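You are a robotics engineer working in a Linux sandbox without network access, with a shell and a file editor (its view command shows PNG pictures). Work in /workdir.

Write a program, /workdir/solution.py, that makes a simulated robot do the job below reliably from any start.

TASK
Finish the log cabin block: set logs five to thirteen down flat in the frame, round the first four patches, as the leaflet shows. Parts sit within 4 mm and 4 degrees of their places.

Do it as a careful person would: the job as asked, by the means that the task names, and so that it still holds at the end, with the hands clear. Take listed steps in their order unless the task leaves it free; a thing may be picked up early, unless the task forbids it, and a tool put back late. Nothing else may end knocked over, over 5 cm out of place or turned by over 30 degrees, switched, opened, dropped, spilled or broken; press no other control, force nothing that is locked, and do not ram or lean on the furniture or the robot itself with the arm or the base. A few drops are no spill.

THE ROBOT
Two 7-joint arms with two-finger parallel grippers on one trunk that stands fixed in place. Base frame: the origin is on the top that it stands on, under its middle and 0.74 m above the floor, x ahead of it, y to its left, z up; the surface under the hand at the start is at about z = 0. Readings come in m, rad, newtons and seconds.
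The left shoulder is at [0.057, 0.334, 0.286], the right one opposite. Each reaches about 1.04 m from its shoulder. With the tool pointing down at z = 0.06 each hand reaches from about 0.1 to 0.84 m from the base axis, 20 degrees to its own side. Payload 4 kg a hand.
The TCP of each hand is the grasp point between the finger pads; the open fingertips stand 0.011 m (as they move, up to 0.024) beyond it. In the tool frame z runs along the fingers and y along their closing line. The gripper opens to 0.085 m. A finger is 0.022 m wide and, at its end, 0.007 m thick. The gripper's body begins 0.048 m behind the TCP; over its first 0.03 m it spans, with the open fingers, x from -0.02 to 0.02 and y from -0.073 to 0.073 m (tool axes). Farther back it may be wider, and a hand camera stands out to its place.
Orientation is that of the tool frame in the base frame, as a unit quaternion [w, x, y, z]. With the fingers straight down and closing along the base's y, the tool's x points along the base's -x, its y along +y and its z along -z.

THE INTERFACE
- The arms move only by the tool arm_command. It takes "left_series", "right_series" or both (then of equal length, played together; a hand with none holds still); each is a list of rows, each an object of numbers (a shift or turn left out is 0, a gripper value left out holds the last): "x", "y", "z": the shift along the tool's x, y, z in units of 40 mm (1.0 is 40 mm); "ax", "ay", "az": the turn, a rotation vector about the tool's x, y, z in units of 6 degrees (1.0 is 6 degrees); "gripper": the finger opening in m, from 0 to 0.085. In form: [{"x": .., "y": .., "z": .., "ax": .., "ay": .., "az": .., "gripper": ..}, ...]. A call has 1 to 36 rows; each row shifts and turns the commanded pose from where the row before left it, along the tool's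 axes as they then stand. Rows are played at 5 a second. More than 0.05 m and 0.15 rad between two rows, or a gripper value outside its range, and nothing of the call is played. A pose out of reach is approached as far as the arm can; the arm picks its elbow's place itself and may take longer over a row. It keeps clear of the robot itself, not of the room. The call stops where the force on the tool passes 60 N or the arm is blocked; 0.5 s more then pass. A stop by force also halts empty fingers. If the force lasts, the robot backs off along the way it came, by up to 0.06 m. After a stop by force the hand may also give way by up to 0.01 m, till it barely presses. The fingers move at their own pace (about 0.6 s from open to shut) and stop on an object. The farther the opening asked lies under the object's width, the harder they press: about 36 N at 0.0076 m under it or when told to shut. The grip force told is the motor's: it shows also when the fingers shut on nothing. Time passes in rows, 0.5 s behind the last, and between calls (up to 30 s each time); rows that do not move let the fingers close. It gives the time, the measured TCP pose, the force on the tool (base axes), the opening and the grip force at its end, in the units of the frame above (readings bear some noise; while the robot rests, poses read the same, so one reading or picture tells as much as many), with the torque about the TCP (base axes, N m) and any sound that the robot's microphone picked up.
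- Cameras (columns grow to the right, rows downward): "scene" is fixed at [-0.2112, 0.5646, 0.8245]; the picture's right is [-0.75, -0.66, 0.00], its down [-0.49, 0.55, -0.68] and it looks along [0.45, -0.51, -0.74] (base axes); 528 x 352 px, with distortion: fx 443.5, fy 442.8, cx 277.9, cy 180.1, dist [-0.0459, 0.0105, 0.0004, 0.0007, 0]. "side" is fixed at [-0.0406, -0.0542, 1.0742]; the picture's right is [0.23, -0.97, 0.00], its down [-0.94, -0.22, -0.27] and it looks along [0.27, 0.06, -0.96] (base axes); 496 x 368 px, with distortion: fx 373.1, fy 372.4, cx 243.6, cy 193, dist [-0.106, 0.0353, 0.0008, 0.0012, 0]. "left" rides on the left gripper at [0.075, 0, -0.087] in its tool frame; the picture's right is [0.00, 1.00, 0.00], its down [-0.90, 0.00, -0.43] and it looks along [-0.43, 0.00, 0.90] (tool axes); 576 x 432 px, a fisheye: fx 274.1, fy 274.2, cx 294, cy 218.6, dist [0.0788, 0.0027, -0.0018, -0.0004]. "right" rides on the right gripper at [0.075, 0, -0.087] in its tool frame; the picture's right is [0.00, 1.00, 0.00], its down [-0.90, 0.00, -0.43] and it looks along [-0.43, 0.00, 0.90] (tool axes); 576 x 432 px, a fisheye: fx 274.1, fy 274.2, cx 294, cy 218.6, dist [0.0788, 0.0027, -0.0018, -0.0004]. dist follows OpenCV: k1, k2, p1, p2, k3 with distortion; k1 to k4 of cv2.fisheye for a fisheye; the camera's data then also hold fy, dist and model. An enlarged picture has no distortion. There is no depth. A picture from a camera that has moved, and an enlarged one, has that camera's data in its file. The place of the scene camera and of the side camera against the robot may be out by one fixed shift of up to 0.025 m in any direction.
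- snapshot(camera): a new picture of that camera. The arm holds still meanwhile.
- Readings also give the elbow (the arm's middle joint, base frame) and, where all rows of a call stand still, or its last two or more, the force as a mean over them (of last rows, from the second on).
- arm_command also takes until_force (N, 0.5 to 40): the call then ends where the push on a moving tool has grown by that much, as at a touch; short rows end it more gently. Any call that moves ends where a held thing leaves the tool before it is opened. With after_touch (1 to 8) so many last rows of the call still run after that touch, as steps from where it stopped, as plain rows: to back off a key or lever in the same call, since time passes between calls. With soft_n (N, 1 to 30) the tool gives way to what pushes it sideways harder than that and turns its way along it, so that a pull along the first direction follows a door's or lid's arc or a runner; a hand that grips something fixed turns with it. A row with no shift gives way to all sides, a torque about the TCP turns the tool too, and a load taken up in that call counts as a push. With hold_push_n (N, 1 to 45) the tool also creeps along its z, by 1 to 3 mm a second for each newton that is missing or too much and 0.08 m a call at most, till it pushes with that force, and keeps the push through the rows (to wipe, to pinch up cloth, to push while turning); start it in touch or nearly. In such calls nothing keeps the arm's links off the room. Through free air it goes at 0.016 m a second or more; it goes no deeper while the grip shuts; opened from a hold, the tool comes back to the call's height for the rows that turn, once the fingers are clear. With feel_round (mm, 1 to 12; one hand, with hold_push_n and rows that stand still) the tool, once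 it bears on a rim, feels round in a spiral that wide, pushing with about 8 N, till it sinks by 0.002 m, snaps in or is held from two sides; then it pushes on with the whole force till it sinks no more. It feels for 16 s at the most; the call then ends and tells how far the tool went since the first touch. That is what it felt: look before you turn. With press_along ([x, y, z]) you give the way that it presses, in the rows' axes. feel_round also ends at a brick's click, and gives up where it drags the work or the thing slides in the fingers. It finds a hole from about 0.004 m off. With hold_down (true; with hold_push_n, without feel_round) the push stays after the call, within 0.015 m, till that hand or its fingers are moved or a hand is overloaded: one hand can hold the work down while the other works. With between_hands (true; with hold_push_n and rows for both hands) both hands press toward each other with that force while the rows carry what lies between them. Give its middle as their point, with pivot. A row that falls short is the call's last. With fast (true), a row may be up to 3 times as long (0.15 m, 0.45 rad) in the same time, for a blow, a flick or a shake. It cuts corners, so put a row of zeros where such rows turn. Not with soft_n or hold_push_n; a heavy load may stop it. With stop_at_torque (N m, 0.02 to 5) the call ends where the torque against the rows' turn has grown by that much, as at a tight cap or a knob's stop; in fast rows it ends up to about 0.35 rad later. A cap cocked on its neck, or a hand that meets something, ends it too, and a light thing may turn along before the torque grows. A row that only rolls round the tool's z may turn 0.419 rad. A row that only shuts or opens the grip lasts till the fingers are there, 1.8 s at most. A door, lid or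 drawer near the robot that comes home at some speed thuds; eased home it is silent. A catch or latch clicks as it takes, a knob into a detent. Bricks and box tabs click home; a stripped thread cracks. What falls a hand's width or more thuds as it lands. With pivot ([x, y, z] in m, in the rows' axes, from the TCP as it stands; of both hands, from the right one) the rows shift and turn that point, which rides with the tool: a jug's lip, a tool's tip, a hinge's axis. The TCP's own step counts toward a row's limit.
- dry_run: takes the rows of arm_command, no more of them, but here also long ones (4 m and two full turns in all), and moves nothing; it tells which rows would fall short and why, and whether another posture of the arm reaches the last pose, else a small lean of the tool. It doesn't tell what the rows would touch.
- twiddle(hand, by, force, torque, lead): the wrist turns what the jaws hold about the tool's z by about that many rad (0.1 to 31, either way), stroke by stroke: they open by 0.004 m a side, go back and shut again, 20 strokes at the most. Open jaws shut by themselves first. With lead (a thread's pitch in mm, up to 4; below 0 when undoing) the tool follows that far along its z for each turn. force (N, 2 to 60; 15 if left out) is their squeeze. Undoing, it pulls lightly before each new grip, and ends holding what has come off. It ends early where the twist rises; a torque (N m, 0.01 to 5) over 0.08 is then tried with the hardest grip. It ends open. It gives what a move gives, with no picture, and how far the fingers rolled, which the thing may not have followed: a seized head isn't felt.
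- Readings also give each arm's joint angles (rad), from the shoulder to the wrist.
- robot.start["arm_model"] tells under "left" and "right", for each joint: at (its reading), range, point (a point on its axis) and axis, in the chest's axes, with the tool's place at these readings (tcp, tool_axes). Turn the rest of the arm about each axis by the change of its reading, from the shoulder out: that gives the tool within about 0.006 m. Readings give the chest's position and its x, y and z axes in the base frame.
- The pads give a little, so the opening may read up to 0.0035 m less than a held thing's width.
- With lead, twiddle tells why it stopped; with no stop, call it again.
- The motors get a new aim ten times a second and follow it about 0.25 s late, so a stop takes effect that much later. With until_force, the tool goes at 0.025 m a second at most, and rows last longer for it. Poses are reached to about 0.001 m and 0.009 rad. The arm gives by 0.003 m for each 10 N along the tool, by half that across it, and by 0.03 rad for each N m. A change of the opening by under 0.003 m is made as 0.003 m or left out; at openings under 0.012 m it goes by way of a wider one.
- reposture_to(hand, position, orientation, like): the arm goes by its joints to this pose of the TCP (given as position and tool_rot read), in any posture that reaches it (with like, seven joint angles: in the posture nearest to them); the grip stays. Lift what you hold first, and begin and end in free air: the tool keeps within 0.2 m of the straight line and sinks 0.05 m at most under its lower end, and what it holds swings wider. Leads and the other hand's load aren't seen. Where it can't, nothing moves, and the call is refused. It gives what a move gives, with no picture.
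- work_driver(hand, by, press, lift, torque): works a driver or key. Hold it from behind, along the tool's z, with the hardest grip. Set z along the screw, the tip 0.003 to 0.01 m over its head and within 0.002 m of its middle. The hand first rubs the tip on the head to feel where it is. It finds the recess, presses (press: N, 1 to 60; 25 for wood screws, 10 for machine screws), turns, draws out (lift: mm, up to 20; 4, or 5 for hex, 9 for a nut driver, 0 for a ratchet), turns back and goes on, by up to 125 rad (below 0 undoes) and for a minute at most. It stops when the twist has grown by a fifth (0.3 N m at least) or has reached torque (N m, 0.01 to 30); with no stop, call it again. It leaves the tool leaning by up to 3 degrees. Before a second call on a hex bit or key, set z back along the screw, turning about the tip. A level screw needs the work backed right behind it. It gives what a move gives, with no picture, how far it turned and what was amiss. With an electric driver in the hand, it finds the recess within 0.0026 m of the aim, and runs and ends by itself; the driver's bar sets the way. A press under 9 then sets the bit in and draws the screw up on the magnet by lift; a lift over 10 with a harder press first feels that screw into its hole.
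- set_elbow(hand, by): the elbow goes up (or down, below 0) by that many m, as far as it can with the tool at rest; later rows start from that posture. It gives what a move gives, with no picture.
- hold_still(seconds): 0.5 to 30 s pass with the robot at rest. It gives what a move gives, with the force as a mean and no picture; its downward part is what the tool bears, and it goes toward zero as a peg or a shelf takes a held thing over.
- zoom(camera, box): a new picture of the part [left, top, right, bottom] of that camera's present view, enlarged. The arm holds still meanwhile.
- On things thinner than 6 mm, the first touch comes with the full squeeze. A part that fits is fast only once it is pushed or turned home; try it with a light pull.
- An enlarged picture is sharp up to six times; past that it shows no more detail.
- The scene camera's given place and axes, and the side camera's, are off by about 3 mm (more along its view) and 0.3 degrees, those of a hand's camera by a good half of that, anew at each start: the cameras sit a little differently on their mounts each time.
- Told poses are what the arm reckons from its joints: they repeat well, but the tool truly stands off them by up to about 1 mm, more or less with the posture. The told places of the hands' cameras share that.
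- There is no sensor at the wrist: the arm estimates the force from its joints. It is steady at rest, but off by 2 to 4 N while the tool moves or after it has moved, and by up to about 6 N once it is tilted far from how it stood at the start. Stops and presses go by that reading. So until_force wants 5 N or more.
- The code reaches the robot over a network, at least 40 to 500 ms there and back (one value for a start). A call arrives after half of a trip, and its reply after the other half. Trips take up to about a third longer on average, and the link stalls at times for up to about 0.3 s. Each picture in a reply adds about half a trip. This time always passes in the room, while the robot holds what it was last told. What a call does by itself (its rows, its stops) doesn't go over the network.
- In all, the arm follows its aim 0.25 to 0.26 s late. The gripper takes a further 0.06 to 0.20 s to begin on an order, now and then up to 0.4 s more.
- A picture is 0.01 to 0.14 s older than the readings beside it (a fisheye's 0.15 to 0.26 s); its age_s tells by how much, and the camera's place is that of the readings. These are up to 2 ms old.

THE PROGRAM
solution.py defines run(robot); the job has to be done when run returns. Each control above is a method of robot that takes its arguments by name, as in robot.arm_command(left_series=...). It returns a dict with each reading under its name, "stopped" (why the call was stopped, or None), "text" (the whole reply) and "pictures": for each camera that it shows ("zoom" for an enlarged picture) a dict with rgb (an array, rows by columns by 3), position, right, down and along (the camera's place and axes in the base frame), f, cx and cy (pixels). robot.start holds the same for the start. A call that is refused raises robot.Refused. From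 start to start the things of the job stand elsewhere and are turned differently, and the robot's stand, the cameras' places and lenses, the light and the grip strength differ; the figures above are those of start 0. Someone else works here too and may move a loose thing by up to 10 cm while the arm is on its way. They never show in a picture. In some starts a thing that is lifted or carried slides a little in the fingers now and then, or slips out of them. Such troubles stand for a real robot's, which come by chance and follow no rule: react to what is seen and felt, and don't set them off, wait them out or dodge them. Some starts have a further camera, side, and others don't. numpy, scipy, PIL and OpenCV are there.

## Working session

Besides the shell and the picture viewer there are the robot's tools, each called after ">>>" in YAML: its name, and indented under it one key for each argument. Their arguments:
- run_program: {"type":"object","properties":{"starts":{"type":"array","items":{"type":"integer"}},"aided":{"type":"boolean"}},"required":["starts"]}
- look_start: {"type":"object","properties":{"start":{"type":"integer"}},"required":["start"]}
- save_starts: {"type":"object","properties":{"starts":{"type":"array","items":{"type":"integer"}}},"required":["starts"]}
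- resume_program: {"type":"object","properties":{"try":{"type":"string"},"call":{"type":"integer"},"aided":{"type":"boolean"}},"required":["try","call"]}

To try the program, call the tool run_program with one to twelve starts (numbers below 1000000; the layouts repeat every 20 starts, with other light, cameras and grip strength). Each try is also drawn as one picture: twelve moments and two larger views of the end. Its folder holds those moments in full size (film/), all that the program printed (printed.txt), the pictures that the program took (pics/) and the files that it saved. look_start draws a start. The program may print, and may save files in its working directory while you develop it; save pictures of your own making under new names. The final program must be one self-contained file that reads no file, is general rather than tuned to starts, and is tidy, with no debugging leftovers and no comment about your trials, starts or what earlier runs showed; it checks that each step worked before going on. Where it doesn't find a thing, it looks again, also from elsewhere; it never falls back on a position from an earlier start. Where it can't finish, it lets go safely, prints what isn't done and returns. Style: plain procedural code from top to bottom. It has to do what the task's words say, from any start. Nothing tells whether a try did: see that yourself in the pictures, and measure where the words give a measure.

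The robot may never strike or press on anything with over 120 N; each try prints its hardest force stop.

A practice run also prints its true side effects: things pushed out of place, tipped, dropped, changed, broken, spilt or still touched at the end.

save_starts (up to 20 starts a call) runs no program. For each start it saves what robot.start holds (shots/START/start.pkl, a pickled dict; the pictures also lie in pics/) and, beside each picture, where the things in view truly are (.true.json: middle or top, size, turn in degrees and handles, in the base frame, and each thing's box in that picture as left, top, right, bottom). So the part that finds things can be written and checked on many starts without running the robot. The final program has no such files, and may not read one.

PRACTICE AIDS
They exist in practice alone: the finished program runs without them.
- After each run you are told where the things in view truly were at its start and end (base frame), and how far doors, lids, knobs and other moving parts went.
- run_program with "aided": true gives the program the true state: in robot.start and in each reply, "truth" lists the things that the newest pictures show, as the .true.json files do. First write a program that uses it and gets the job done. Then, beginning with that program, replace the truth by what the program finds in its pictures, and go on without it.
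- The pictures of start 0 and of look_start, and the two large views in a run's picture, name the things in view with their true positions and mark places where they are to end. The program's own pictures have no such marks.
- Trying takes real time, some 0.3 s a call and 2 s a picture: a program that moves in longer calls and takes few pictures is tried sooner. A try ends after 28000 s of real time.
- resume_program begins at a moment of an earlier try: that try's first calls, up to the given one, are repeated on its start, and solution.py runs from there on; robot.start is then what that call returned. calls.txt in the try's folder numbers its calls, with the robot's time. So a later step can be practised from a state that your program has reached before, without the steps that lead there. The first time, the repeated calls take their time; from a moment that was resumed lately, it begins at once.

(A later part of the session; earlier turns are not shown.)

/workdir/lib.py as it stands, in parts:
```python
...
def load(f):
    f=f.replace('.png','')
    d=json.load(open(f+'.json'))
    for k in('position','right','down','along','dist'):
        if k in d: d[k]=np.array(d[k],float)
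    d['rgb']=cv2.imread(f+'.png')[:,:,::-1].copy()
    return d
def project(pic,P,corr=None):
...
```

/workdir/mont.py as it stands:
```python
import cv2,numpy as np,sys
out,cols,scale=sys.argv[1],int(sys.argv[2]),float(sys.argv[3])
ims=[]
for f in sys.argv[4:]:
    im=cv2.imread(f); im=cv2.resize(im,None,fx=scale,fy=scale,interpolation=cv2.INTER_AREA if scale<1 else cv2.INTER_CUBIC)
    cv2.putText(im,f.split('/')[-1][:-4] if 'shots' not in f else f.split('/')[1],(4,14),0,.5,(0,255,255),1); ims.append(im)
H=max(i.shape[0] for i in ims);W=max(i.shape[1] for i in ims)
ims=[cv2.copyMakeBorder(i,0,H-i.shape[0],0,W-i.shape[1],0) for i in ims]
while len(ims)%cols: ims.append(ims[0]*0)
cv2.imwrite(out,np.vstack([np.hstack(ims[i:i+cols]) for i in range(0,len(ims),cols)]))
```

>>> run_program:
  starts: [22,23,26,29,32,35]
  aided: true

```text
start 22: the program ran to its end; ended at 71 s after 22 calls; force stops 0; side effects: none; picture: runs/008_start22/film.png
truly, at the start (base frame, m): block frame middle [0.32, -0.023, 0.017], turned -86.0 degrees; pale flowered log middle [0.082, 0.142, 0.008], turned -126.0 degrees; dark striped log middle [0.275, 0.244, 0.016], turned 88.0 degrees; dotted log middle [0.349, 0.266, 0.016], turned -89.0 degrees; pale striped log middle [0.603, 0.308, 0.008], turned 111.0 degrees; checked log middle [0.413, 0.226, 0.016], turned 75.0 degrees; flowered log middle [0.233, -0.369, 0.016], turned -71.0 degrees; pale dotted log middle [0.3, -0.331, 0.016], turned -89.0 degrees; dark leafy log middle [0.362, -0.337, 0.016], turned -88.0 degrees; plain log middle [0.424, -0.327, 0.016], turned -90.0 degrees; log cabin leaflet middle [0.629, -0.03, 0.133], turned -90.0 degrees; teal log tray middle [0.331, -0.334, 0.006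], turned -88.0 degrees; blue log tray middle [0.349, 0.27, 0.006], turned -90.0 degrees
truly, at the end (base frame, m): block frame middle [0.32, -0.023, 0.017], turned -86.0 degrees; pale flowered log middle [0.082, 0.142, 0.008], turned -126.0 degrees; dark striped log middle [0.275, 0.244, 0.016], turned 88.0 degrees; dotted log middle [0.349, 0.266, 0.016], turned -89.0 degrees; pale striped log middle [0.603, 0.308, 0.008], turned 111.0 degrees; checked log middle [0.413, 0.226, 0.016], turned 75.0 degrees; flowered log middle [0.233, -0.369, 0.016], turned -71.0 degrees; pale dotted log middle [0.3, -0.331, 0.016], turned -89.0 degrees; dark leafy log middle [0.362, -0.337, 0.016], turned -88.0 degrees; plain log middle [0.424, -0.327, 0.016], turned -90.0 degrees
left t 12.6 p [0.34   0.2994 0.4998] err mm [ 0.  -0.6 -0.2] mrad [-1.4 -1.4 -1.4] F [1.4, 0.5, -0.5] w 0.0851 0.0
     dq [-0.01 -0.   -0.    0.   -0.   -0.    0.01] 
right t 25.1 p [ 0.3397 -0.3001  0.5   ] err mm [-0.3 -0.1  0. ] mrad [ 1.4  4.2 -1.4] F [1.7, -0.2, 1.2] w 0.0851 0.0
     dq [-0.26  0.01 -0.24 -0.01 -0.01  0.    0.02] 
left t 28.6 p [0.2499 0.1201 0.3298] err mm [-0.1  0.1 -0.2] mrad [ 4. -2. -2.] F [-2.4, -0.4, 1.3] w 0.0851 0.1
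     dq [-0.16  0.01 -0.15 -0.   -0.    0.    0.02] 
left t 33.7 p [ 0.3203 -0.0229  0.1702] err mm [0.3 0.1 0.2] mrad [ 1.4  1.4 -1.4] F [-0.5, 1.1, -0.5] w 0.0851 0.2
     dq [-0.03  0.   -0.04 -0.    0.02  0.   -0.01] 
left t 39.1 p [ 0.32   -0.0227  0.1694] err mm [ 0.   0.3 -0.6] mrad [-6.  2.  0.] F [-1.7, 1.4, 0.2] w 0.0851 0.1
     dq [ 0.   -0.    0.01  0.01 -0.01 -0.01  0.02] 
left t 44.5 p [ 0.32   -0.0233  0.1699] err mm [ 0.  -0.3 -0.1] mrad [-1.4 -1.4 -5.7] F [0.3, 1.1, 0.6] w 0.0851 0.0
     dq [ 0.   -0.    0.01  0.   -0.   -0.    0.01] 
left t 48.3 p [0.3393 0.3003 0.5   ] err mm [-0.7  0.3  0. ] mrad [-1.4 -4.2  2.8] F [-0.8, 2.0, -0.9] w 0.0851 0.0
     dq [ 0.18 -0.01  0.18  0.01  0.01 -0.   -0.01] 
right t 51.5 p [ 0.25   -0.1199  0.3297] err mm [ 0.   0.1 -0.3] mrad [0. 2. 0.] F [1.9, 0.9, 1.7] w 0.0851 0.1
     dq [-0.17  0.01 -0.15 -0.   -0.01  0.    0.02] 
right t 56.8 p [ 0.3205 -0.0233  0.1703] err mm [ 0.5 -0.3  0.3] mrad [-2.8  0.   2.8] F [1.3, -0.9, 1.1] w 0.0851 0.0
     dq [-0.03  0.   -0.03 -0.    0.02  0.   -0.01] 
right t 62.2 p [ 0.3199 -0.0227  0.1696] err mm [-0.1  0.3 -0.4] mrad [-2.  0.  2.] F [1.9, -0.4, 0.5] w 0.0851 0.1
     dq [ 0.01  0.    0.02 -0.   -0.01  0.    0.01] 
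right t 67.6 p [ 0.3202 -0.0231  0.1701] err mm [ 0.2 -0.1  0.1] mrad [ 0.  -2.8  2.8] F [2.0, 0.6, 1.6] w 0.0851 0.0
     dq [ 0.02 -0.    0.04  0.   -0.01 -0.    0.02] 
right t 71.4 p [ 0.3406 -0.3003  0.5001] err mm [ 0.6 -0.3  0.1] mrad [-0.   2.8  1.4] F [2.1, 0.9, 1.0] w 0.0851 0.0
     dq [ 0.17 -0.    0.16  0.    0.01  0.   -0.  ]

start 23: the program ran to its end; ended at 62 s after 22 calls; force stops 0; side effects: none; picture: runs/008_start23/film.png
truly, at the start (base frame, m): block frame middle [0.289, 0.105, 0.017], turned -90.0 degrees; pale flowered log middle [0.095, 0.133, 0.008], turned 109.0 degrees; dark striped log middle [0.237, 0.424, 0.016], turned -91.0 degrees; dotted log middle [0.299, 0.416, 0.016], turned -89.0 degrees; pale striped log middle [0.361, 0.424, 0.016], turned -92.0 degrees; checked log middle [0.423, 0.416, 0.016], turned -89.0 degrees; flowered log middle [0.199, -0.209, 0.016], turned -91.0 degrees; pale dotted log middle [0.262, -0.204, 0.016], turned -93.0 degrees; dark leafy log middle [0.323, -0.214, 0.016], turned -92.0 degrees; plain log middle [0.385, -0.209, 0.016], turned -94.0 degrees; log cabin leaflet middle [0.588, 0.106, 0.133], turned -90.0 degrees; blue log tray middle [0.299, 0.42, 0.006], turned -90.0 degrees; teal log tray middle [0.292, -0.209, 0.006], turned -92.0 degrees
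truly, at the end (base frame, m): block frame middle [0.289, 0.105, 0.017], turned -90.0 degrees; pale flowered log middle [0.095, 0.133, 0.008], turned 109.0 degrees; dark striped log middle [0.237, 0.424, 0.016], turned -91.0 degrees; dotted log middle [0.299, 0.416, 0.016], turned -89.0 degrees; pale striped log middle [0.361, 0.424, 0.016], turned -92.0 degrees; checked log middle [0.423, 0.416, 0.016], turned -89.0 degrees; flowered log middle [0.199, -0.209, 0.016], turned -91.0 degrees; pale dotted log middle [0.262, -0.204, 0.016], turned -93.0 degrees; dark leafy log middle [0.323, -0.214, 0.016], turned -92.0 degrees; plain log middle [0.385, -0.209, 0.016], turned -94.0 degrees
left t 3.5 p [0.3403 0.2998 0.4999] err mm [ 0.3 -0.2 -0.1] mrad [-2.8  0.   2.8] F [1.4, -0.2, -0.6] w 0.0851 0.0
     dq [ 0.21 -0.01  0.2   0.01  0.01 -0.   -0.01] 
right t 15.7 p [ 0.3404 -0.2997  0.4999] err mm [ 0.4  0.3 -0.1] mrad [-2.8 -2.8  2.8] F [-1.0, -0.7, -0.2] w 0.0851 0.1
     dq [ 0.12 -0.    0.11  0.01  0.01 -0.   -0.  ] 
left t 19.2 p [0.2497 0.1197 0.3296] err mm [-0.3 -0.3 -0.4] mrad [ 0. -2.  0.] F [0.7, 0.8, 0.9] w 0.0851 0.0
     dq [-0.18  0.   -0.16 -0.   -0.01 -0.    0.02] 
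left t 24.8 p [0.2889 0.1047 0.1699] err mm [-0.1 -0.3 -0.1] mrad [2.8 0.  1.4] F [0.8, 0.1, -0.2] w 0.0851 0.0
     dq [-0.02  0.   -0.02 -0.    0.01  0.   -0.01] 
left t 30.2 p [0.2893 0.1051 0.1698] err mm [ 0.3  0.1 -0.2] mrad [0. 0. 2.] F [0.3, -0.2, -1.2] w 0.0851 0.0
     dq [ 0.01 -0.    0.02  0.   -0.01 -0.    0.01] 
left t 35.6 p [0.2893 0.1049 0.1699] err mm [ 0.3 -0.1 -0.1] mrad [ 2.8 -0.  -2.8] F [1.3, -0.9, -0.5] w 0.0851 0.0
     dq [ 0.  0.  0. -0.  0.  0.  0.] 
left t 39.7 p [0.3399 0.3006 0.5002] err mm [-0.1  0.6  0.2] mrad [ 2.8 -2.8 -2.8] F [0.3, 0.7, 0.1] w 0.0851 0.2
     dq [ 0.18 -0.01  0.17  0.01  0.01 -0.   -0.  ] 
right t 43.0 p [ 0.2498 -0.1201  0.33  ] err mm [-0.2 -0.1  0. ] mrad [-4.  2.  0.] F [0.4, 1.5, -0.2] w 0.0851 0.1
     dq [-0.06  0.01 -0.06 -0.   -0.    0.    0.01] 
right t 47.6 p [0.2889 0.1052 0.1699] err mm [-0.1  0.2 -0.1] mrad [-1.4  1.4  1.4] F [-1.7, 0.1, 0.8] w 0.0851 0.1
     dq [-0.02  0.   -0.03 -0.    0.02  0.   -0.01] 
right t 53.0 p [0.2892 0.1054 0.1699] err mm [ 0.2  0.4 -0.1] mrad [-2.  0.  0.] F [-1.8, 1.2, 0.3] w 0.0851 0.1
     dq [-0.  0.  0. -0. -0.  0.  0.] 
right t 58.4 p [0.2891 0.1051 0.1699] err mm [ 0.1  0.1 -0.1] mrad [ 0.  -2.8  2.8] F [0.9, 0.0, 0.5] w 0.0851 0.1
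     dq [ 0.02 -0.    0.04  0.   -0.02 -0.    0.02] 
right t 62.1 p [ 0.3399 -0.3003  0.4998] err mm [-0.1 -0.3 -0.2] mrad [-0.   2.8 -2.8] F [-0.5, 0.5, 0.0] w 0.0851 0.1
     dq [ 0.12 -0.    0.12  0.    0.01  0.   -0.  ]

start 26: the program ran to its end; ended at 80 s after 22 calls; force stops 0; side effects: none; picture: runs/008_start26/film.png
truly, at the start (base frame, m): block frame middle [0.258, 0.068, 0.017], turned -97.0 degrees; pale flowered log middle [0.175, 0.366, 0.016], turned -88.0 degrees; dark striped log middle [0.237, 0.374, 0.016], turned -91.0 degrees; dotted log middle [0.299, 0.366, 0.016], turned -90.0 degrees; pale striped log middle [0.361, 0.374, 0.016], turned -92.0 degrees; checked log middle [0.566, 0.387, 0.008], turned 130.0 degrees; flowered log middle [0.19, -0.257, 0.016], turned -85.0 degrees; pale dotted log middle [0.251, -0.245, 0.016], turned -87.0 degrees; dark leafy log middle [0.314, -0.248, 0.016], turned -86.0 degrees; plain log middle [0.375, -0.236, 0.016], turned -88.0 degrees; log cabin leaflet middle [0.576, 0.062, 0.133], turned -88.0 degrees; blue log tray middle [0.299, 0.37, 0.006], turned -90.0 degrees; teal log tray middle [0.282, -0.247, 0.006], turned -86.0 degrees
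truly, at the end (base frame, m): block frame middle [0.258, 0.068, 0.017], turned -97.0 degrees; pale flowered log middle [0.175, 0.366, 0.016], turned -88.0 degrees; dark striped log middle [0.237, 0.374, 0.016], turned -91.0 degrees; dotted log middle [0.299, 0.366, 0.016], turned -90.0 degrees; pale striped log middle [0.361, 0.374, 0.016], turned -92.0 degrees; checked log middle [0.566, 0.387, 0.008], turned 130.0 degrees; flowered log middle [0.19, -0.257, 0.016], turned -85.0 degrees; pale dotted log middle [0.251, -0.245, 0.016], turned -87.0 degrees; dark leafy log middle [0.314, -0.248, 0.016], turned -86.0 degrees; plain log middle [0.375, -0.236, 0.016], turned -88.0 degrees
left t 12.9 p [0.3399 0.2995 0.5003] err mm [-0.1 -0.5  0.3] mrad [ 1.4  1.4 -2.8] F [0.0, 1.0, -1.3] w 0.0851 0.0
     dq [-0.28  0.01 -0.26 -0.01 -0.    0.    0.02] 
right t 25.6 p [ 0.3399 -0.3001  0.4997] err mm [-0.1 -0.1 -0.3] mrad [-2.8  2.8  1.4] F [-0.2, -1.2, -0.5] w 0.0851 0.1
     dq [-0.04  0.   -0.04 -0.    0.    0.    0.01] 
left t 30.4 p [0.2498 0.1199 0.33  ] err mm [-0.2 -0.1  0. ] mrad [4. 2. 0.] F [-0.7, 1.1, 0.5] w 0.0851 0.0
     dq [-0.17  0.01 -0.16 -0.01 -0.01  0.    0.02] 
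left t 36.3 p [0.258  0.0679 0.1697] err mm [ 0.  -0.1 -0.3] mrad [-1.4  4.2  2.8] F [-1.4, -0.7, -1.1] w 0.0851 0.1
     dq [ 0.02  0.    0.03  0.   -0.01 -0.    0.02] 
left t 42.6 p [0.2583 0.0679 0.1698] err mm [ 0.3 -0.1 -0.2] mrad [-2. -2. -4.] F [-1.1, -0.6, 0.5] w 0.0851 0.0
     dq [-0.   -0.    0.    0.    0.   -0.    0.01] 
left t 48.9 p [0.258  0.0681 0.1698] err mm [ 0.   0.1 -0.2] mrad [-0.  -2.8  1.4] F [-0.2, 0.5, -1.1] w 0.0851 0.1
     dq [ 0.   -0.    0.01  0.    0.   -0.    0.  ] 
left t 53.9 p [0.3397 0.2999 0.5001] err mm [-0.3 -0.1  0.1] mrad [-1.4 -4.2  0. ] F [-0.4, 0.1, -0.5] w 0.0851 0.1
     dq [ 0.22 -0.01  0.21  0.01  0.01 -0.   -0.01] 
right t 57.6 p [ 0.2501 -0.1203  0.33  ] err mm [ 0.1 -0.3  0. ] mrad [-4.  4.  0.] F [0.3, -0.7, 1.0] w 0.0851 0.1
     dq [-0.13  0.01 -0.12 -0.01 -0.    0.    0.02] 
right t 63.0 p [0.2578 0.0685 0.1698] err mm [-0.2  0.5 -0.2] mrad [-1.4  1.4 -2.8] F [0.1, -0.8, -0.4] w 0.0851 0.1
     dq [-0.04  0.   -0.06 -0.    0.03  0.   -0.03] 
right t 69.2 p [0.2576 0.0681 0.1698] err mm [-0.4  0.1 -0.2] mrad [-2. -2.  2.] F [-1.2, -1.3, 0.1] w 0.0851 0.1
     dq [-0.  0. -0.  0.  0. -0.  0.] 
right t 75.5 p [0.2579 0.0684 0.1697] err mm [-0.1  0.4 -0.3] mrad [-4.2  1.4 -2.8] F [0.5, -0.5, 0.3] w 0.0851 0.1
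     dq [ 0.02  0.    0.03 -0.   -0.02  0.    0.01] 
right t 80.1 p [ 0.3399 -0.3006  0.4999] err mm [-0.1 -0.6 -0.1] mrad [ 0.   0.  -1.4] F [-1.3, -1.1, 0.1] w 0.0851 0.1
     dq [ 0.18 -0.01  0.18  0.01  0.01 -0.   -0.  ]

start 29: the program ran to its end; ended at 73 s after 22 calls; force stops 0; side effects: none; picture: runs/008_start29/film.png
truly, at the start (base frame, m): block frame middle [0.277, 0.12, 0.017], turned -3.0 degrees; pale flowered log middle [0.156, 0.434, 0.016], turned -86.0 degrees; dark striped log middle [0.218, 0.445, 0.016], turned -88.0 degrees; dotted log middle [0.28, 0.44, 0.016], turned -87.0 degrees; pale striped log middle [0.448, 0.158, 0.008], turned -90.0 degrees; checked log middle [0.404, 0.445, 0.016], turned -86.0 degrees; flowered log middle [0.467, -0.201, 0.008], turned -94.0 degrees; pale dotted log middle [0.258, -0.165, 0.016], turned -91.0 degrees; dark leafy log middle [0.32, -0.172, 0.016], turned -89.0 degrees; plain log middle [0.382, -0.164, 0.016], turned -92.0 degrees; teal log tray middle [0.289, -0.168, 0.006], turned -90.0 degrees; log cabin leaflet middle [0.582, 0.138, 0.133], turned -91.0 degrees; blue log tray middle [0.28, 0.444, 0.006], turned -87.0 degrees
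truly, at the end (base frame, m): block frame middle [0.277, 0.12, 0.017], turned -3.0 degrees; pale flowered log middle [0.156, 0.434, 0.016], turned -86.0 degrees; dark striped log middle [0.218, 0.445, 0.016], turned -88.0 degrees; dotted log middle [0.28, 0.44, 0.016], turned -87.0 degrees; pale striped log middle [0.448, 0.158, 0.008], turned -90.0 degrees; checked log middle [0.404, 0.445, 0.016], turned -86.0 degrees; flowered log middle [0.467, -0.201, 0.008], turned -94.0 degrees; pale dotted log middle [0.258, -0.165, 0.016], turned -91.0 degrees; dark leafy log middle [0.32, -0.172, 0.016], turned -89.0 degrees; plain log middle [0.382, -0.164, 0.016], turned -92.0 degrees
left t 12.4 p [0.3404 0.3    0.4999] err mm [ 0.4  0.  -0.1] mrad [-4.2  1.4 -2.8] F [-0.1, -2.9, -0.9] w 0.0851 0.3
     dq [-0.02  0.   -0.01 -0.   -0.    0.    0.01] 
right t 24.9 p [ 0.3398 -0.3001  0.5003] err mm [-0.2 -0.1  0.3] mrad [ 1.4  1.4 -0. ] F [0.8, -0.1, 1.5] w 0.0851 0.0
     dq [ 0.12 -0.    0.12  0.    0.    0.    0.  ] 
left t 28.5 p [0.2498 0.1197 0.3297] err mm [-0.2 -0.3 -0.3] mrad [ 4. -4.  0.] F [0.3, -1.0, 1.6] w 0.0851 0.1
     dq [-0.19  0.01 -0.18 -0.   -0.   -0.    0.01] 
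left t 34.2 p [0.2765 0.12   0.1697] err mm [-0.5  0.  -0.3] mrad [1.4 1.4 2.8] F [-1.6, 1.1, -0.8] w 0.0851 0.1
     dq [-0.05  0.   -0.05 -0.    0.01  0.   -0.01] 
left t 39.8 p [0.277  0.1198 0.1695] err mm [ 0.  -0.2 -0.5] mrad [ 0. -2. -4.] F [1.0, -0.1, 0.6] w 0.0851 0.1
     dq [ 0.03  0.    0.04  0.   -0.01 -0.    0.02] 
left t 45.3 p [0.2768 0.1201 0.1699] err mm [-0.2  0.1 -0.1] mrad [-2.8  0.  -2.8] F [-0.6, -1.6, -0.7] w 0.0851 0.1
     dq [ 0.01 -0.    0.02  0.   -0.01 -0.    0.02] 
left t 49.6 p [0.3401 0.3003 0.4999] err mm [ 0.1  0.3 -0.1] mrad [-2.8  0.  -1.4] F [0.6, -1.4, 0.5] w 0.0851 0.2
     dq [ 0.17 -0.01  0.17  0.01  0.   -0.    0.  ] 
right t 52.9 p [ 0.2498 -0.1205  0.3295] err mm [-0.2 -0.5 -0.5] mrad [2. 4. 4.] F [0.9, -1.4, 1.1] w 0.0851 0.0
     dq [-0.07  0.   -0.06 -0.   -0.01 -0.    0.02] 
right t 57.6 p [0.277  0.1203 0.1699] err mm [ 0.   0.3 -0.1] mrad [-1.4  1.4  0. ] F [-0.3, 0.2, 1.0] w 0.0851 0.0
     dq [-0.02  0.   -0.02 -0.    0.02  0.   -0.01] 
right t 63.1 p [0.2771 0.12   0.1701] err mm [0.1 0.  0.1] mrad [-2.  0.  4.] F [2.0, 0.4, 0.3] w 0.0851 0.0
     dq [-0.01  0.   -0.   -0.    0.    0.    0.  ] 
right t 68.7 p [0.2769 0.1201 0.1702] err mm [-0.1  0.1  0.2] mrad [ 0.  -5.7 -2.8] F [-0.4, -0.3, 2.2] w 0.0851 0.0
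     dq [ 0.02 -0.    0.03  0.   -0.01 -0.    0.01] 
right t 72.6 p [ 0.3401 -0.2998  0.5003] err mm [0.1 0.2 0.3] mrad [4.2 1.4 1.4] F [1.2, 1.5, -0.2] w 0.0851 0.0
     dq [ 0.12 -0.    0.12  0.    0.    0.    0.  ]

start 32: the program ran to its end; ended at 64 s after 22 calls; force stops 0; side effects: none; picture: runs/008_start32/film.png
truly, at the start (base frame, m): block frame middle [0.37, -0.126, 0.017], turned 93.0 degrees; pale flowered log middle [0.049, 0.161, 0.008], turned -116.0 degrees; dark striped log middle [0.287, 0.174, 0.016], turned -91.0 degrees; dotted log middle [0.349, 0.166, 0.016], turned -89.0 degrees; pale striped log middle [0.411, 0.174, 0.016], turned -92.0 degrees; checked log middle [0.473, 0.166, 0.016], turned -89.0 degrees; flowered log middle [0.247, -0.427, 0.016], turned 85.0 degrees; pale dotted log middle [0.295, -0.45, 0.016], turned -101.0 degrees; dark leafy log middle [0.355, -0.468, 0.016], turned -99.0 degrees; plain log middle [0.418, -0.471, 0.016], turned -102.0 degrees; log cabin leaflet middle [0.629, -0.147, 0.133], turned -89.0 degrees; teal log tray middle [0.325, -0.459, 0.006], turned -100.0 degrees; blue log tray middle [0.349, 0.17, 0.006], turned -90.0 degrees
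truly, at the end (base frame, m): block frame middle [0.37, -0.126, 0.017], turned 93.0 degrees; pale flowered log middle [0.049, 0.161, 0.008], turned -116.0 degrees; dark striped log middle [0.287, 0.174, 0.016], turned -91.0 degrees; dotted log middle [0.349, 0.166, 0.016], turned -89.0 degrees; pale striped log middle [0.411, 0.174, 0.016], turned -92.0 degrees; checked log middle [0.473, 0.166, 0.016], turned -89.0 degrees; flowered log middle [0.247, -0.427, 0.016], turned 85.0 degrees; pale dotted log middle [0.295, -0.45, 0.016], turned -101.0 degrees; dark leafy log middle [0.355, -0.468, 0.016], turned -99.0 degrees; plain log middle [0.418, -0.471, 0.016], turned -102.0 degrees
left t 12.7 p [0.3396 0.3    0.4996] err mm [-0.4  0.  -0.4] mrad [ 2.8 -0.  -2.8] F [-2.3, -0.2, -0.1] w 0.0853 0.1
     dq [ 0.05 -0.    0.04  0.    0.   -0.    0.  ] 
right t 16.3 p [ 0.3395 -0.2998  0.5003] err mm [-0.5  0.2  0.3] mrad [-2.8 -2.8 -2.8] F [0.2, 0.2, -0.2] w 0.0853 0.0
     dq [ 0.11 -0.01  0.1   0.01  0.01 -0.   -0.01] 
left t 19.9 p [0.2498 0.12   0.3297] err mm [-0.2  0.  -0.3] mrad [ 2.  0. -4.] F [-0.6, 0.3, 1.3] w 0.0853 0.1
     dq [-0.13  0.01 -0.12 -0.   -0.    0.    0.02] 
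left t 24.9 p [ 0.3699 -0.1263  0.1696] err mm [-0.1 -0.3 -0.4] mrad [ 1.4 -4.2 -2.8] F [-0.7, 0.0, 0.7] w 0.0853 0.1
     dq [-0.02  0.   -0.04 -0.    0.03 -0.   -0.02] 
left t 30.4 p [ 0.3698 -0.1261  0.1695] err mm [-0.2 -0.1 -0.5] mrad [-4.  0.  2.] F [-2.4, 0.4, 0.5] w 0.0853 0.1
     dq [ 0.   -0.    0.01  0.01 -0.01 -0.    0.  ] 
left t 35.9 p [ 0.3696 -0.1257  0.1699] err mm [-0.4  0.3 -0.1] mrad [ 1.4 -1.4 -2.8] F [-1.1, 1.8, 1.4] w 0.0853 0.0
     dq [ 0.01 -0.    0.02  0.   -0.01 -0.    0.01] 
left t 39.3 p [0.34   0.3004 0.4999] err mm [ 0.   0.4 -0.1] mrad [ 0.   2.8 -2.8] F [-1.8, 0.8, 0.1] w 0.0853 0.1
     dq [ 0.08 -0.    0.08  0.    0.    0.    0.  ] 
right t 42.5 p [ 0.2501 -0.1198  0.3301] err mm [0.1 0.2 0.1] mrad [-2.  2.  4.] F [0.6, 0.5, 0.2] w 0.0853 0.1
     dq [-0.09  0.01 -0.08 -0.   -0.    0.    0.02] 
right t 48.7 p [ 0.37   -0.1259  0.17  ] err mm [0.  0.1 0. ] mrad [ 1.4  4.2 -2.8] F [0.8, 0.4, 1.2] w 0.0853 0.1
     dq [-0.04  0.   -0.04 -0.    0.02  0.   -0.01] 
right t 54.2 p [ 0.3702 -0.1262  0.1699] err mm [ 0.2 -0.2 -0.1] mrad [ 2.  0. -4.] F [0.5, -1.0, 0.3] w 0.0853 0.1
     dq [-0.  0.  0.  0. -0. -0.  0.] 
right t 59.7 p [ 0.37   -0.1264  0.1699] err mm [ 0.  -0.4 -0.1] mrad [ 0.  -2.8  2.8] F [1.1, 0.4, -0.3] w 0.0853 0.1
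     dq [ 0.02 -0.    0.02  0.   -0.01 -0.    0.01] 
right t 63.7 p [ 0.3394 -0.3003  0.4995] err mm [-0.6 -0.3 -0.5] mrad [ 0.  -5.7  5.7] F [0.6, -0.1, 0.6] w 0.0853 0.1
     dq [ 0.14 -0.01  0.13  0.01  0.01 -0.01  0.  ]

start 35: the program ran to its end; ended at 63 s after 22 calls; force stops 0; side effects: none; picture: runs/008_start35/film.png
truly, at the start (base frame, m): block frame middle [0.311, -0.122, 0.017], turned -92.0 degrees; pale flowered log middle [0.087, 0.197, 0.008], turned -103.0 degrees; dark striped log middle [0.287, 0.174, 0.016], turned -91.0 degrees; dotted log middle [0.349, 0.166, 0.016], turned -89.0 degrees; pale striped log middle [0.411, 0.174, 0.016], turned -92.0 degrees; checked log middle [0.573, 0.14, 0.008], turned -18.0 degrees; flowered log middle [0.236, -0.449, 0.016], turned -80.0 degrees; pale dotted log middle [0.296, -0.432, 0.016], turned -83.0 degrees; dark leafy log middle [0.359, -0.431, 0.016], turned -81.0 degrees; plain log middle [0.419, -0.415, 0.016], turned -84.0 degrees; log cabin leaflet middle [0.63, -0.121, 0.133], turned -91.0 degrees; teal log tray middle [0.328, -0.432, 0.006], turned -82.0 degrees; blue log tray middle [0.349, 0.17, 0.006], turned -90.0 degrees
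truly, at the end (base frame, m): block frame middle [0.311, -0.122, 0.017], turned -92.0 degrees; pale flowered log middle [0.087, 0.197, 0.008], turned -103.0 degrees; dark striped log middle [0.287, 0.174, 0.016], turned -91.0 degrees; dotted log middle [0.349, 0.166, 0.016], turned -89.0 degrees; pale striped log middle [0.411, 0.174, 0.016], turned -92.0 degrees; checked log middle [0.573, 0.14, 0.008], turned -18.0 degrees; flowered log middle [0.236, -0.449, 0.016], turned -80.0 degrees; pale dotted log middle [0.296, -0.432, 0.016], turned -83.0 degrees; dark leafy log middle [0.359, -0.431, 0.016], turned -81.0 degrees; plain log middle [0.419, -0.415, 0.016], turned -84.0 degrees
left t 12.8 p [0.3403 0.3002 0.4999] err mm [ 0.3  0.2 -0.1] mrad [ 1.4 -1.4 -1.4] F [0.1, -1.2, 0.8] w 0.0852 0.2
     dq [ 0.13 -0.    0.12  0.01  0.01 -0.   -0.  ] 
right t 16.1 p [ 0.3396 -0.3004  0.5004] err mm [-0.4 -0.4  0.4] mrad [0.  0.  1.4] F [1.9, 2.6, 0.9] w 0.0852 0.0
     dq [ 0.19 -0.01  0.18  0.01  0.01  0.   -0.  ] 
left t 19.8 p [0.2498 0.1205 0.3299] err mm [-0.2  0.5 -0.1] mrad [8. 0. 0.] F [1.2, -0.3, -0.6] w 0.0852 0.1
     dq [-0.08  0.01 -0.08 -0.    0.    0.    0.01] 
left t 24.6 p [ 0.3108 -0.1219  0.1699] err mm [-0.2  0.1 -0.1] mrad [1.4 1.4 5.7] F [0.1, -0.2, 0.4] w 0.0852 0.0
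     dq [-0.01  0.   -0.02  0.    0.01  0.   -0.01] 
left t 30.0 p [ 0.3108 -0.122   0.1703] err mm [-0.2  0.   0.3] mrad [-4.  0.  4.] F [0.2, -1.2, 0.6] w 0.0852 0.0
     dq [ 0.01 -0.    0.02  0.01 -0.02 -0.    0.01] 
left t 35.5 p [ 0.311  -0.1221  0.1696] err mm [ 0.  -0.1 -0.4] mrad [-1.4 -1.4 -5.7] F [0.5, -0.4, 0.5] w 0.0852 0.0
     dq [ 0.02 -0.    0.04  0.01 -0.03 -0.    0.03] 
left t 39.2 p [0.3399 0.3007 0.5005] err mm [-0.1  0.7  0.5] mrad [-1.4 -4.2  2.8] F [-0.7, -1.1, -0.3] w 0.0852 0.0
     dq [ 0.08 -0.    0.08  0.    0.   -0.    0.  ] 
right t 42.5 p [ 0.2497 -0.1197  0.33  ] err mm [-0.3  0.3  0. ] mrad [-2.  2.  0.] F [-0.6, 0.9, 2.3] w 0.0852 0.1
     dq [-0.2   0.01 -0.18 -0.01 -0.01  0.    0.02] 
right t 48.3 p [ 0.3109 -0.1223  0.1698] err mm [-0.1 -0.3 -0.2] mrad [ 1.4  1.4 -1.4] F [0.9, 2.0, 0.9] w 0.0852 0.0
     dq [-0.03  0.   -0.03  0.    0.01 -0.   -0.  ] 
right t 53.8 p [ 0.311  -0.122   0.1703] err mm [0.  0.  0.3] mrad [4. 0. 2.] F [1.0, 1.9, -0.3] w 0.0852 0.0
     dq [-0.   -0.    0.01  0.   -0.01 -0.    0.01] 
right t 59.3 p [ 0.3112 -0.122   0.1697] err mm [ 0.2  0.  -0.3] mrad [ 4.2 -1.4 -0. ] F [2.0, 2.0, 0.8] w 0.0852 0.1
     dq [ 0.01 -0.    0.02  0.   -0.01 -0.01  0.01] 
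right t 63.4 p [ 0.3395 -0.3002  0.5004] err mm [-0.5 -0.2  0.4] mrad [ 4.2 -4.2  2.8] F [1.8, 2.7, -1.9] w 0.0852 0.1
     dq [ 0.15 -0.01  0.14  0.01  0.   -0.   -0.  ]
```

```bash
cd /workdir; ls runs/008_start29/pics/*.png | xargs -n1 basename | tr '\n' ' '; python3 mont.py v/a.png 4 0.8 $(for s in 22 29 35; do ls runs/008_start$s/pics/*.png | grep -v 000_ | sed -n '1,4p'; done)
```

```text
000_left.png 000_right.png 000_scene.png 000_side.png 005_left.png 006_right.png 008_left.png 011_left.png 014_left.png 017_left.png 021_right.png 023_right.png 026_right.png 029_right.png 
```

View /workdir/v/a.png

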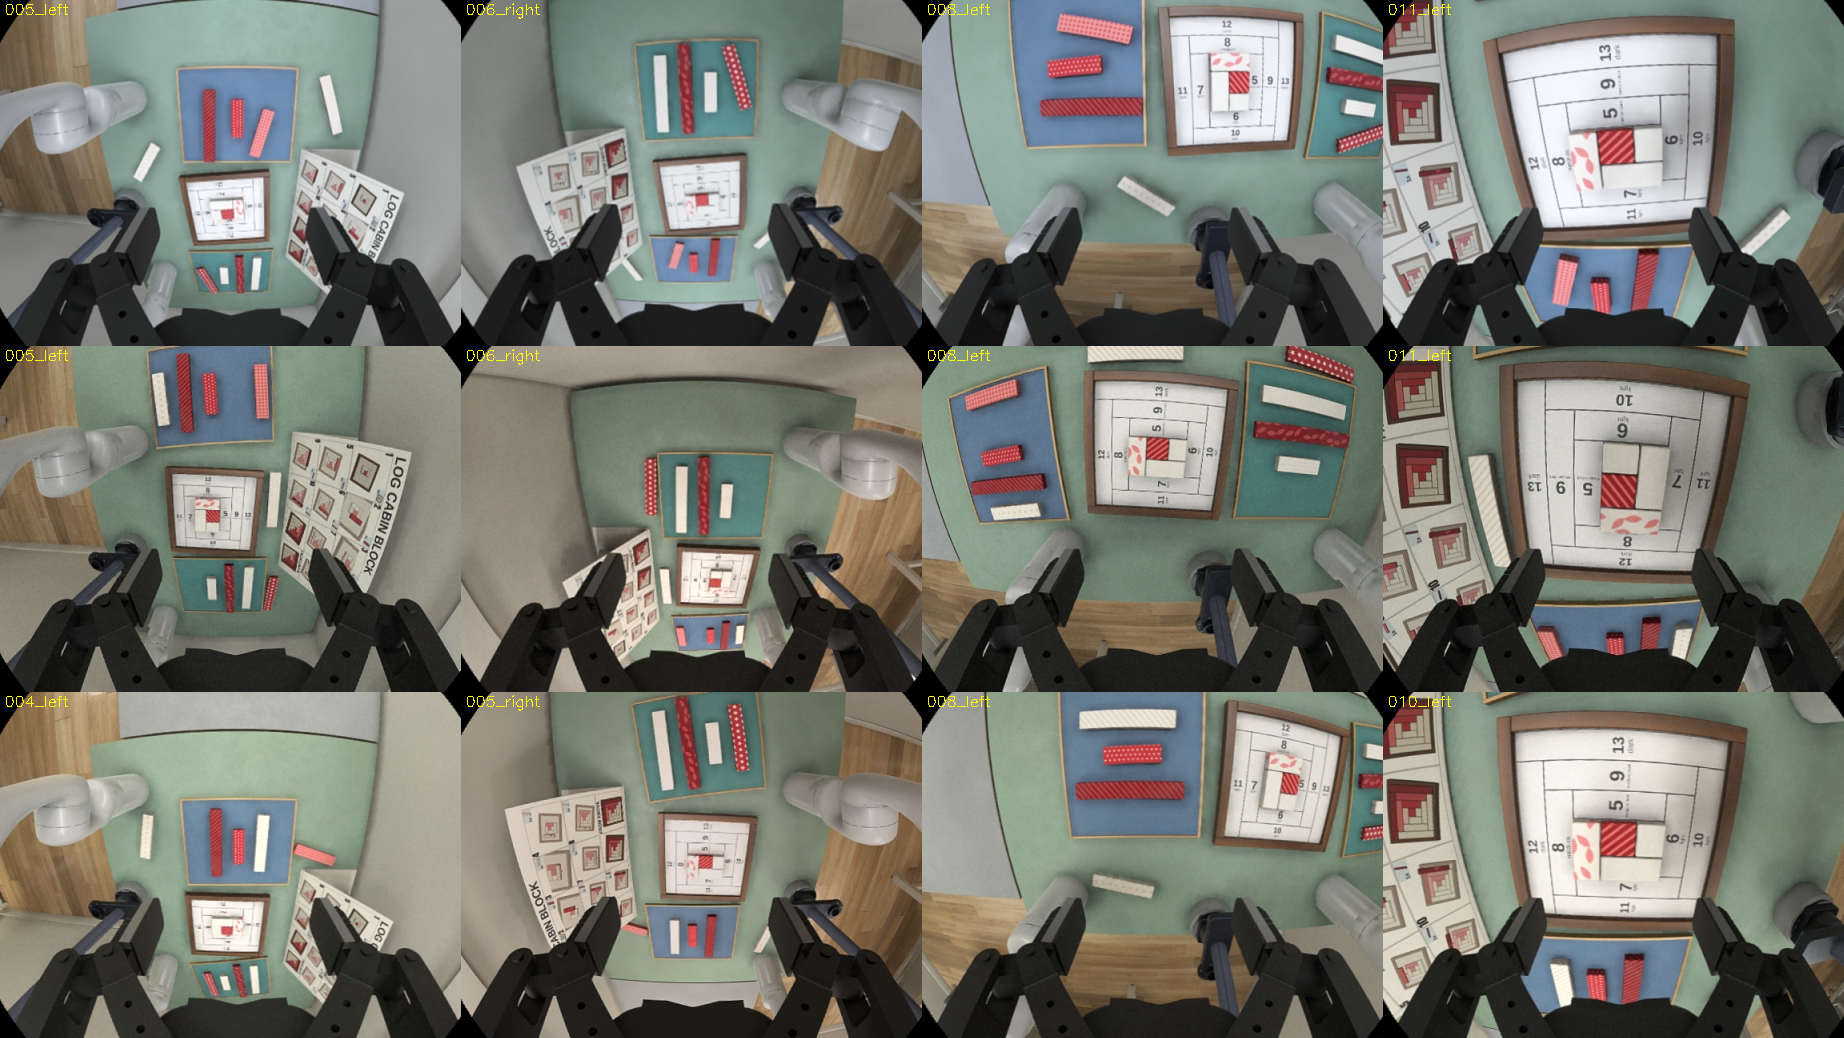

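```bash
cd /workdir; cat > t.py <<'E'
from lib import *
import pickle,collections
D=collections.defaultdict(list)
def sample(pic,t,u,v,z):
    y=np.radians(t['yaw']);c=t['centre']
    P=np.stack([c[0]+u*np.cos(y)-v*np.sin(y),c[1]+u*np.sin(y)+v*np.cos(y),z+0*u],-1)
    uv=project(pic,P)
    ok=(uv[:,0]>5)&(uv[:,0]<570)&(uv[:,1]>3)&(uv[:,1]<240)
    if ok.mean()<.9: return None
    return pic['rgb'][uv[ok,1].round().astype(int),uv[ok,0].round().astype(int)].astype(float)
pics=[]
for f in sorted(glob.glob('runs/008*/log.pkl')):
    for l in pickle.load(open(f,'rb')): pics.append((l['pic'],l['truth']))
for s in range(20):
    for h in('left','right'): pics.append((load(f'shots/{s}/pics/000_{h}'),json.load(open(f'shots/{s}/pics/000_{h}.true.json'))['things']))
rs=np.random.RandomState(0)
for pic,T in pics:
    I=pic['rgb'].astype(float)+1; a=np.log(I[...,0]/I[...,1]); b=np.log(I[...,2]/I[...,1])
    m=(a<-0.06)&(a>-0.4)&(b<-0.05)&(I[...,1]>60); tab=np.median(I[m],0)
    def add(n,c):
        if c is not None:
            c=np.log(np.mean(c,0)/tab); D[n].append([c[0]-c[1],c[2]-c[1],c[1]])
    D['table abs'].append([np.log(tab[0]/tab[1]),np.log(tab[2]/tab[1]),np.log(tab[1]/255)])
    for t in T:
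        u,v=rs.uniform(-1,1,(2,200))
        if t['name'].endswith(' log'): add(t['name'],sample(pic,t,u*t['size'][0]*.4,v*.008,t['foot_top_z'][1]))
        elif 'tray' in t['name']: add(t['name'],sample(pic,t,np.sign(u)*.12,v*.1,.008))
        elif 'frame' in t['name']:
            add('rim',sample(pic,t,np.sign(u)*.123,v*.1,.026)); add('floor',sample(pic,t,np.sign(u)*.1,v*.1,.018))
for n,v in D.items():
    v=np.array(v); print(n.ljust(20),len(v),*[np.percentile(v[:,k],[2,50,98]).round(2) for k in range(3)])
E
python3 t.py
```

```text
table abs            100 [-0.23 -0.12 -0.07] [-0.2  -0.14 -0.06] [-0.78 -0.56 -0.33]
pale flowered log    15 [0.11 0.18 0.2 ] [0.05 0.06 0.11] [0.32 0.41 0.62]
dark striped log     40 [1.02 1.14 1.23] [0.14 0.18 0.21] [-1.18 -0.98 -0.7 ]
dotted log           51 [0.97 1.07 1.16] [0.16 0.18 0.21] [-0.89 -0.63 -0.41]
pale striped log     40 [0.08 0.16 0.2 ] [0.04 0.07 0.12] [0.19 0.43 0.6 ]
checked log          35 [0.54 0.65 0.73] [0.09 0.1  0.12] [-0.26 -0.1   0.07]
flowered log         21 [0.78 0.86 0.96] [0.14 0.16 0.17] [-0.67 -0.47 -0.28]
pale dotted log      46 [0.13 0.18 0.26] [0.04 0.07 0.1 ] [0.26 0.44 0.57]
dark leafy log       39 [1.08 1.15 1.29] [0.14 0.18 0.21] [-1.2  -0.96 -0.86]
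plain log            42 [0.12 0.17 0.24] [0.04 0.07 0.11] [0.21 0.46 0.62]
rim                  40 [0.34 0.4  0.47] [-0.13 -0.07 -0.02] [-0.7  -0.41 -0.21]
floor                41 [0.1  0.15 0.23] [0.07 0.11 0.14] [0.25 0.41 0.63]
blue log tray        22 [-0.08 -0.04  0.15] [0.15 0.29 0.33] [-0.45 -0.3  -0.03]
teal log tray        19 [-0.15 -0.12  0.02] [0.02 0.08 0.1 ] [-0.35 -0.2  -0.08]
```

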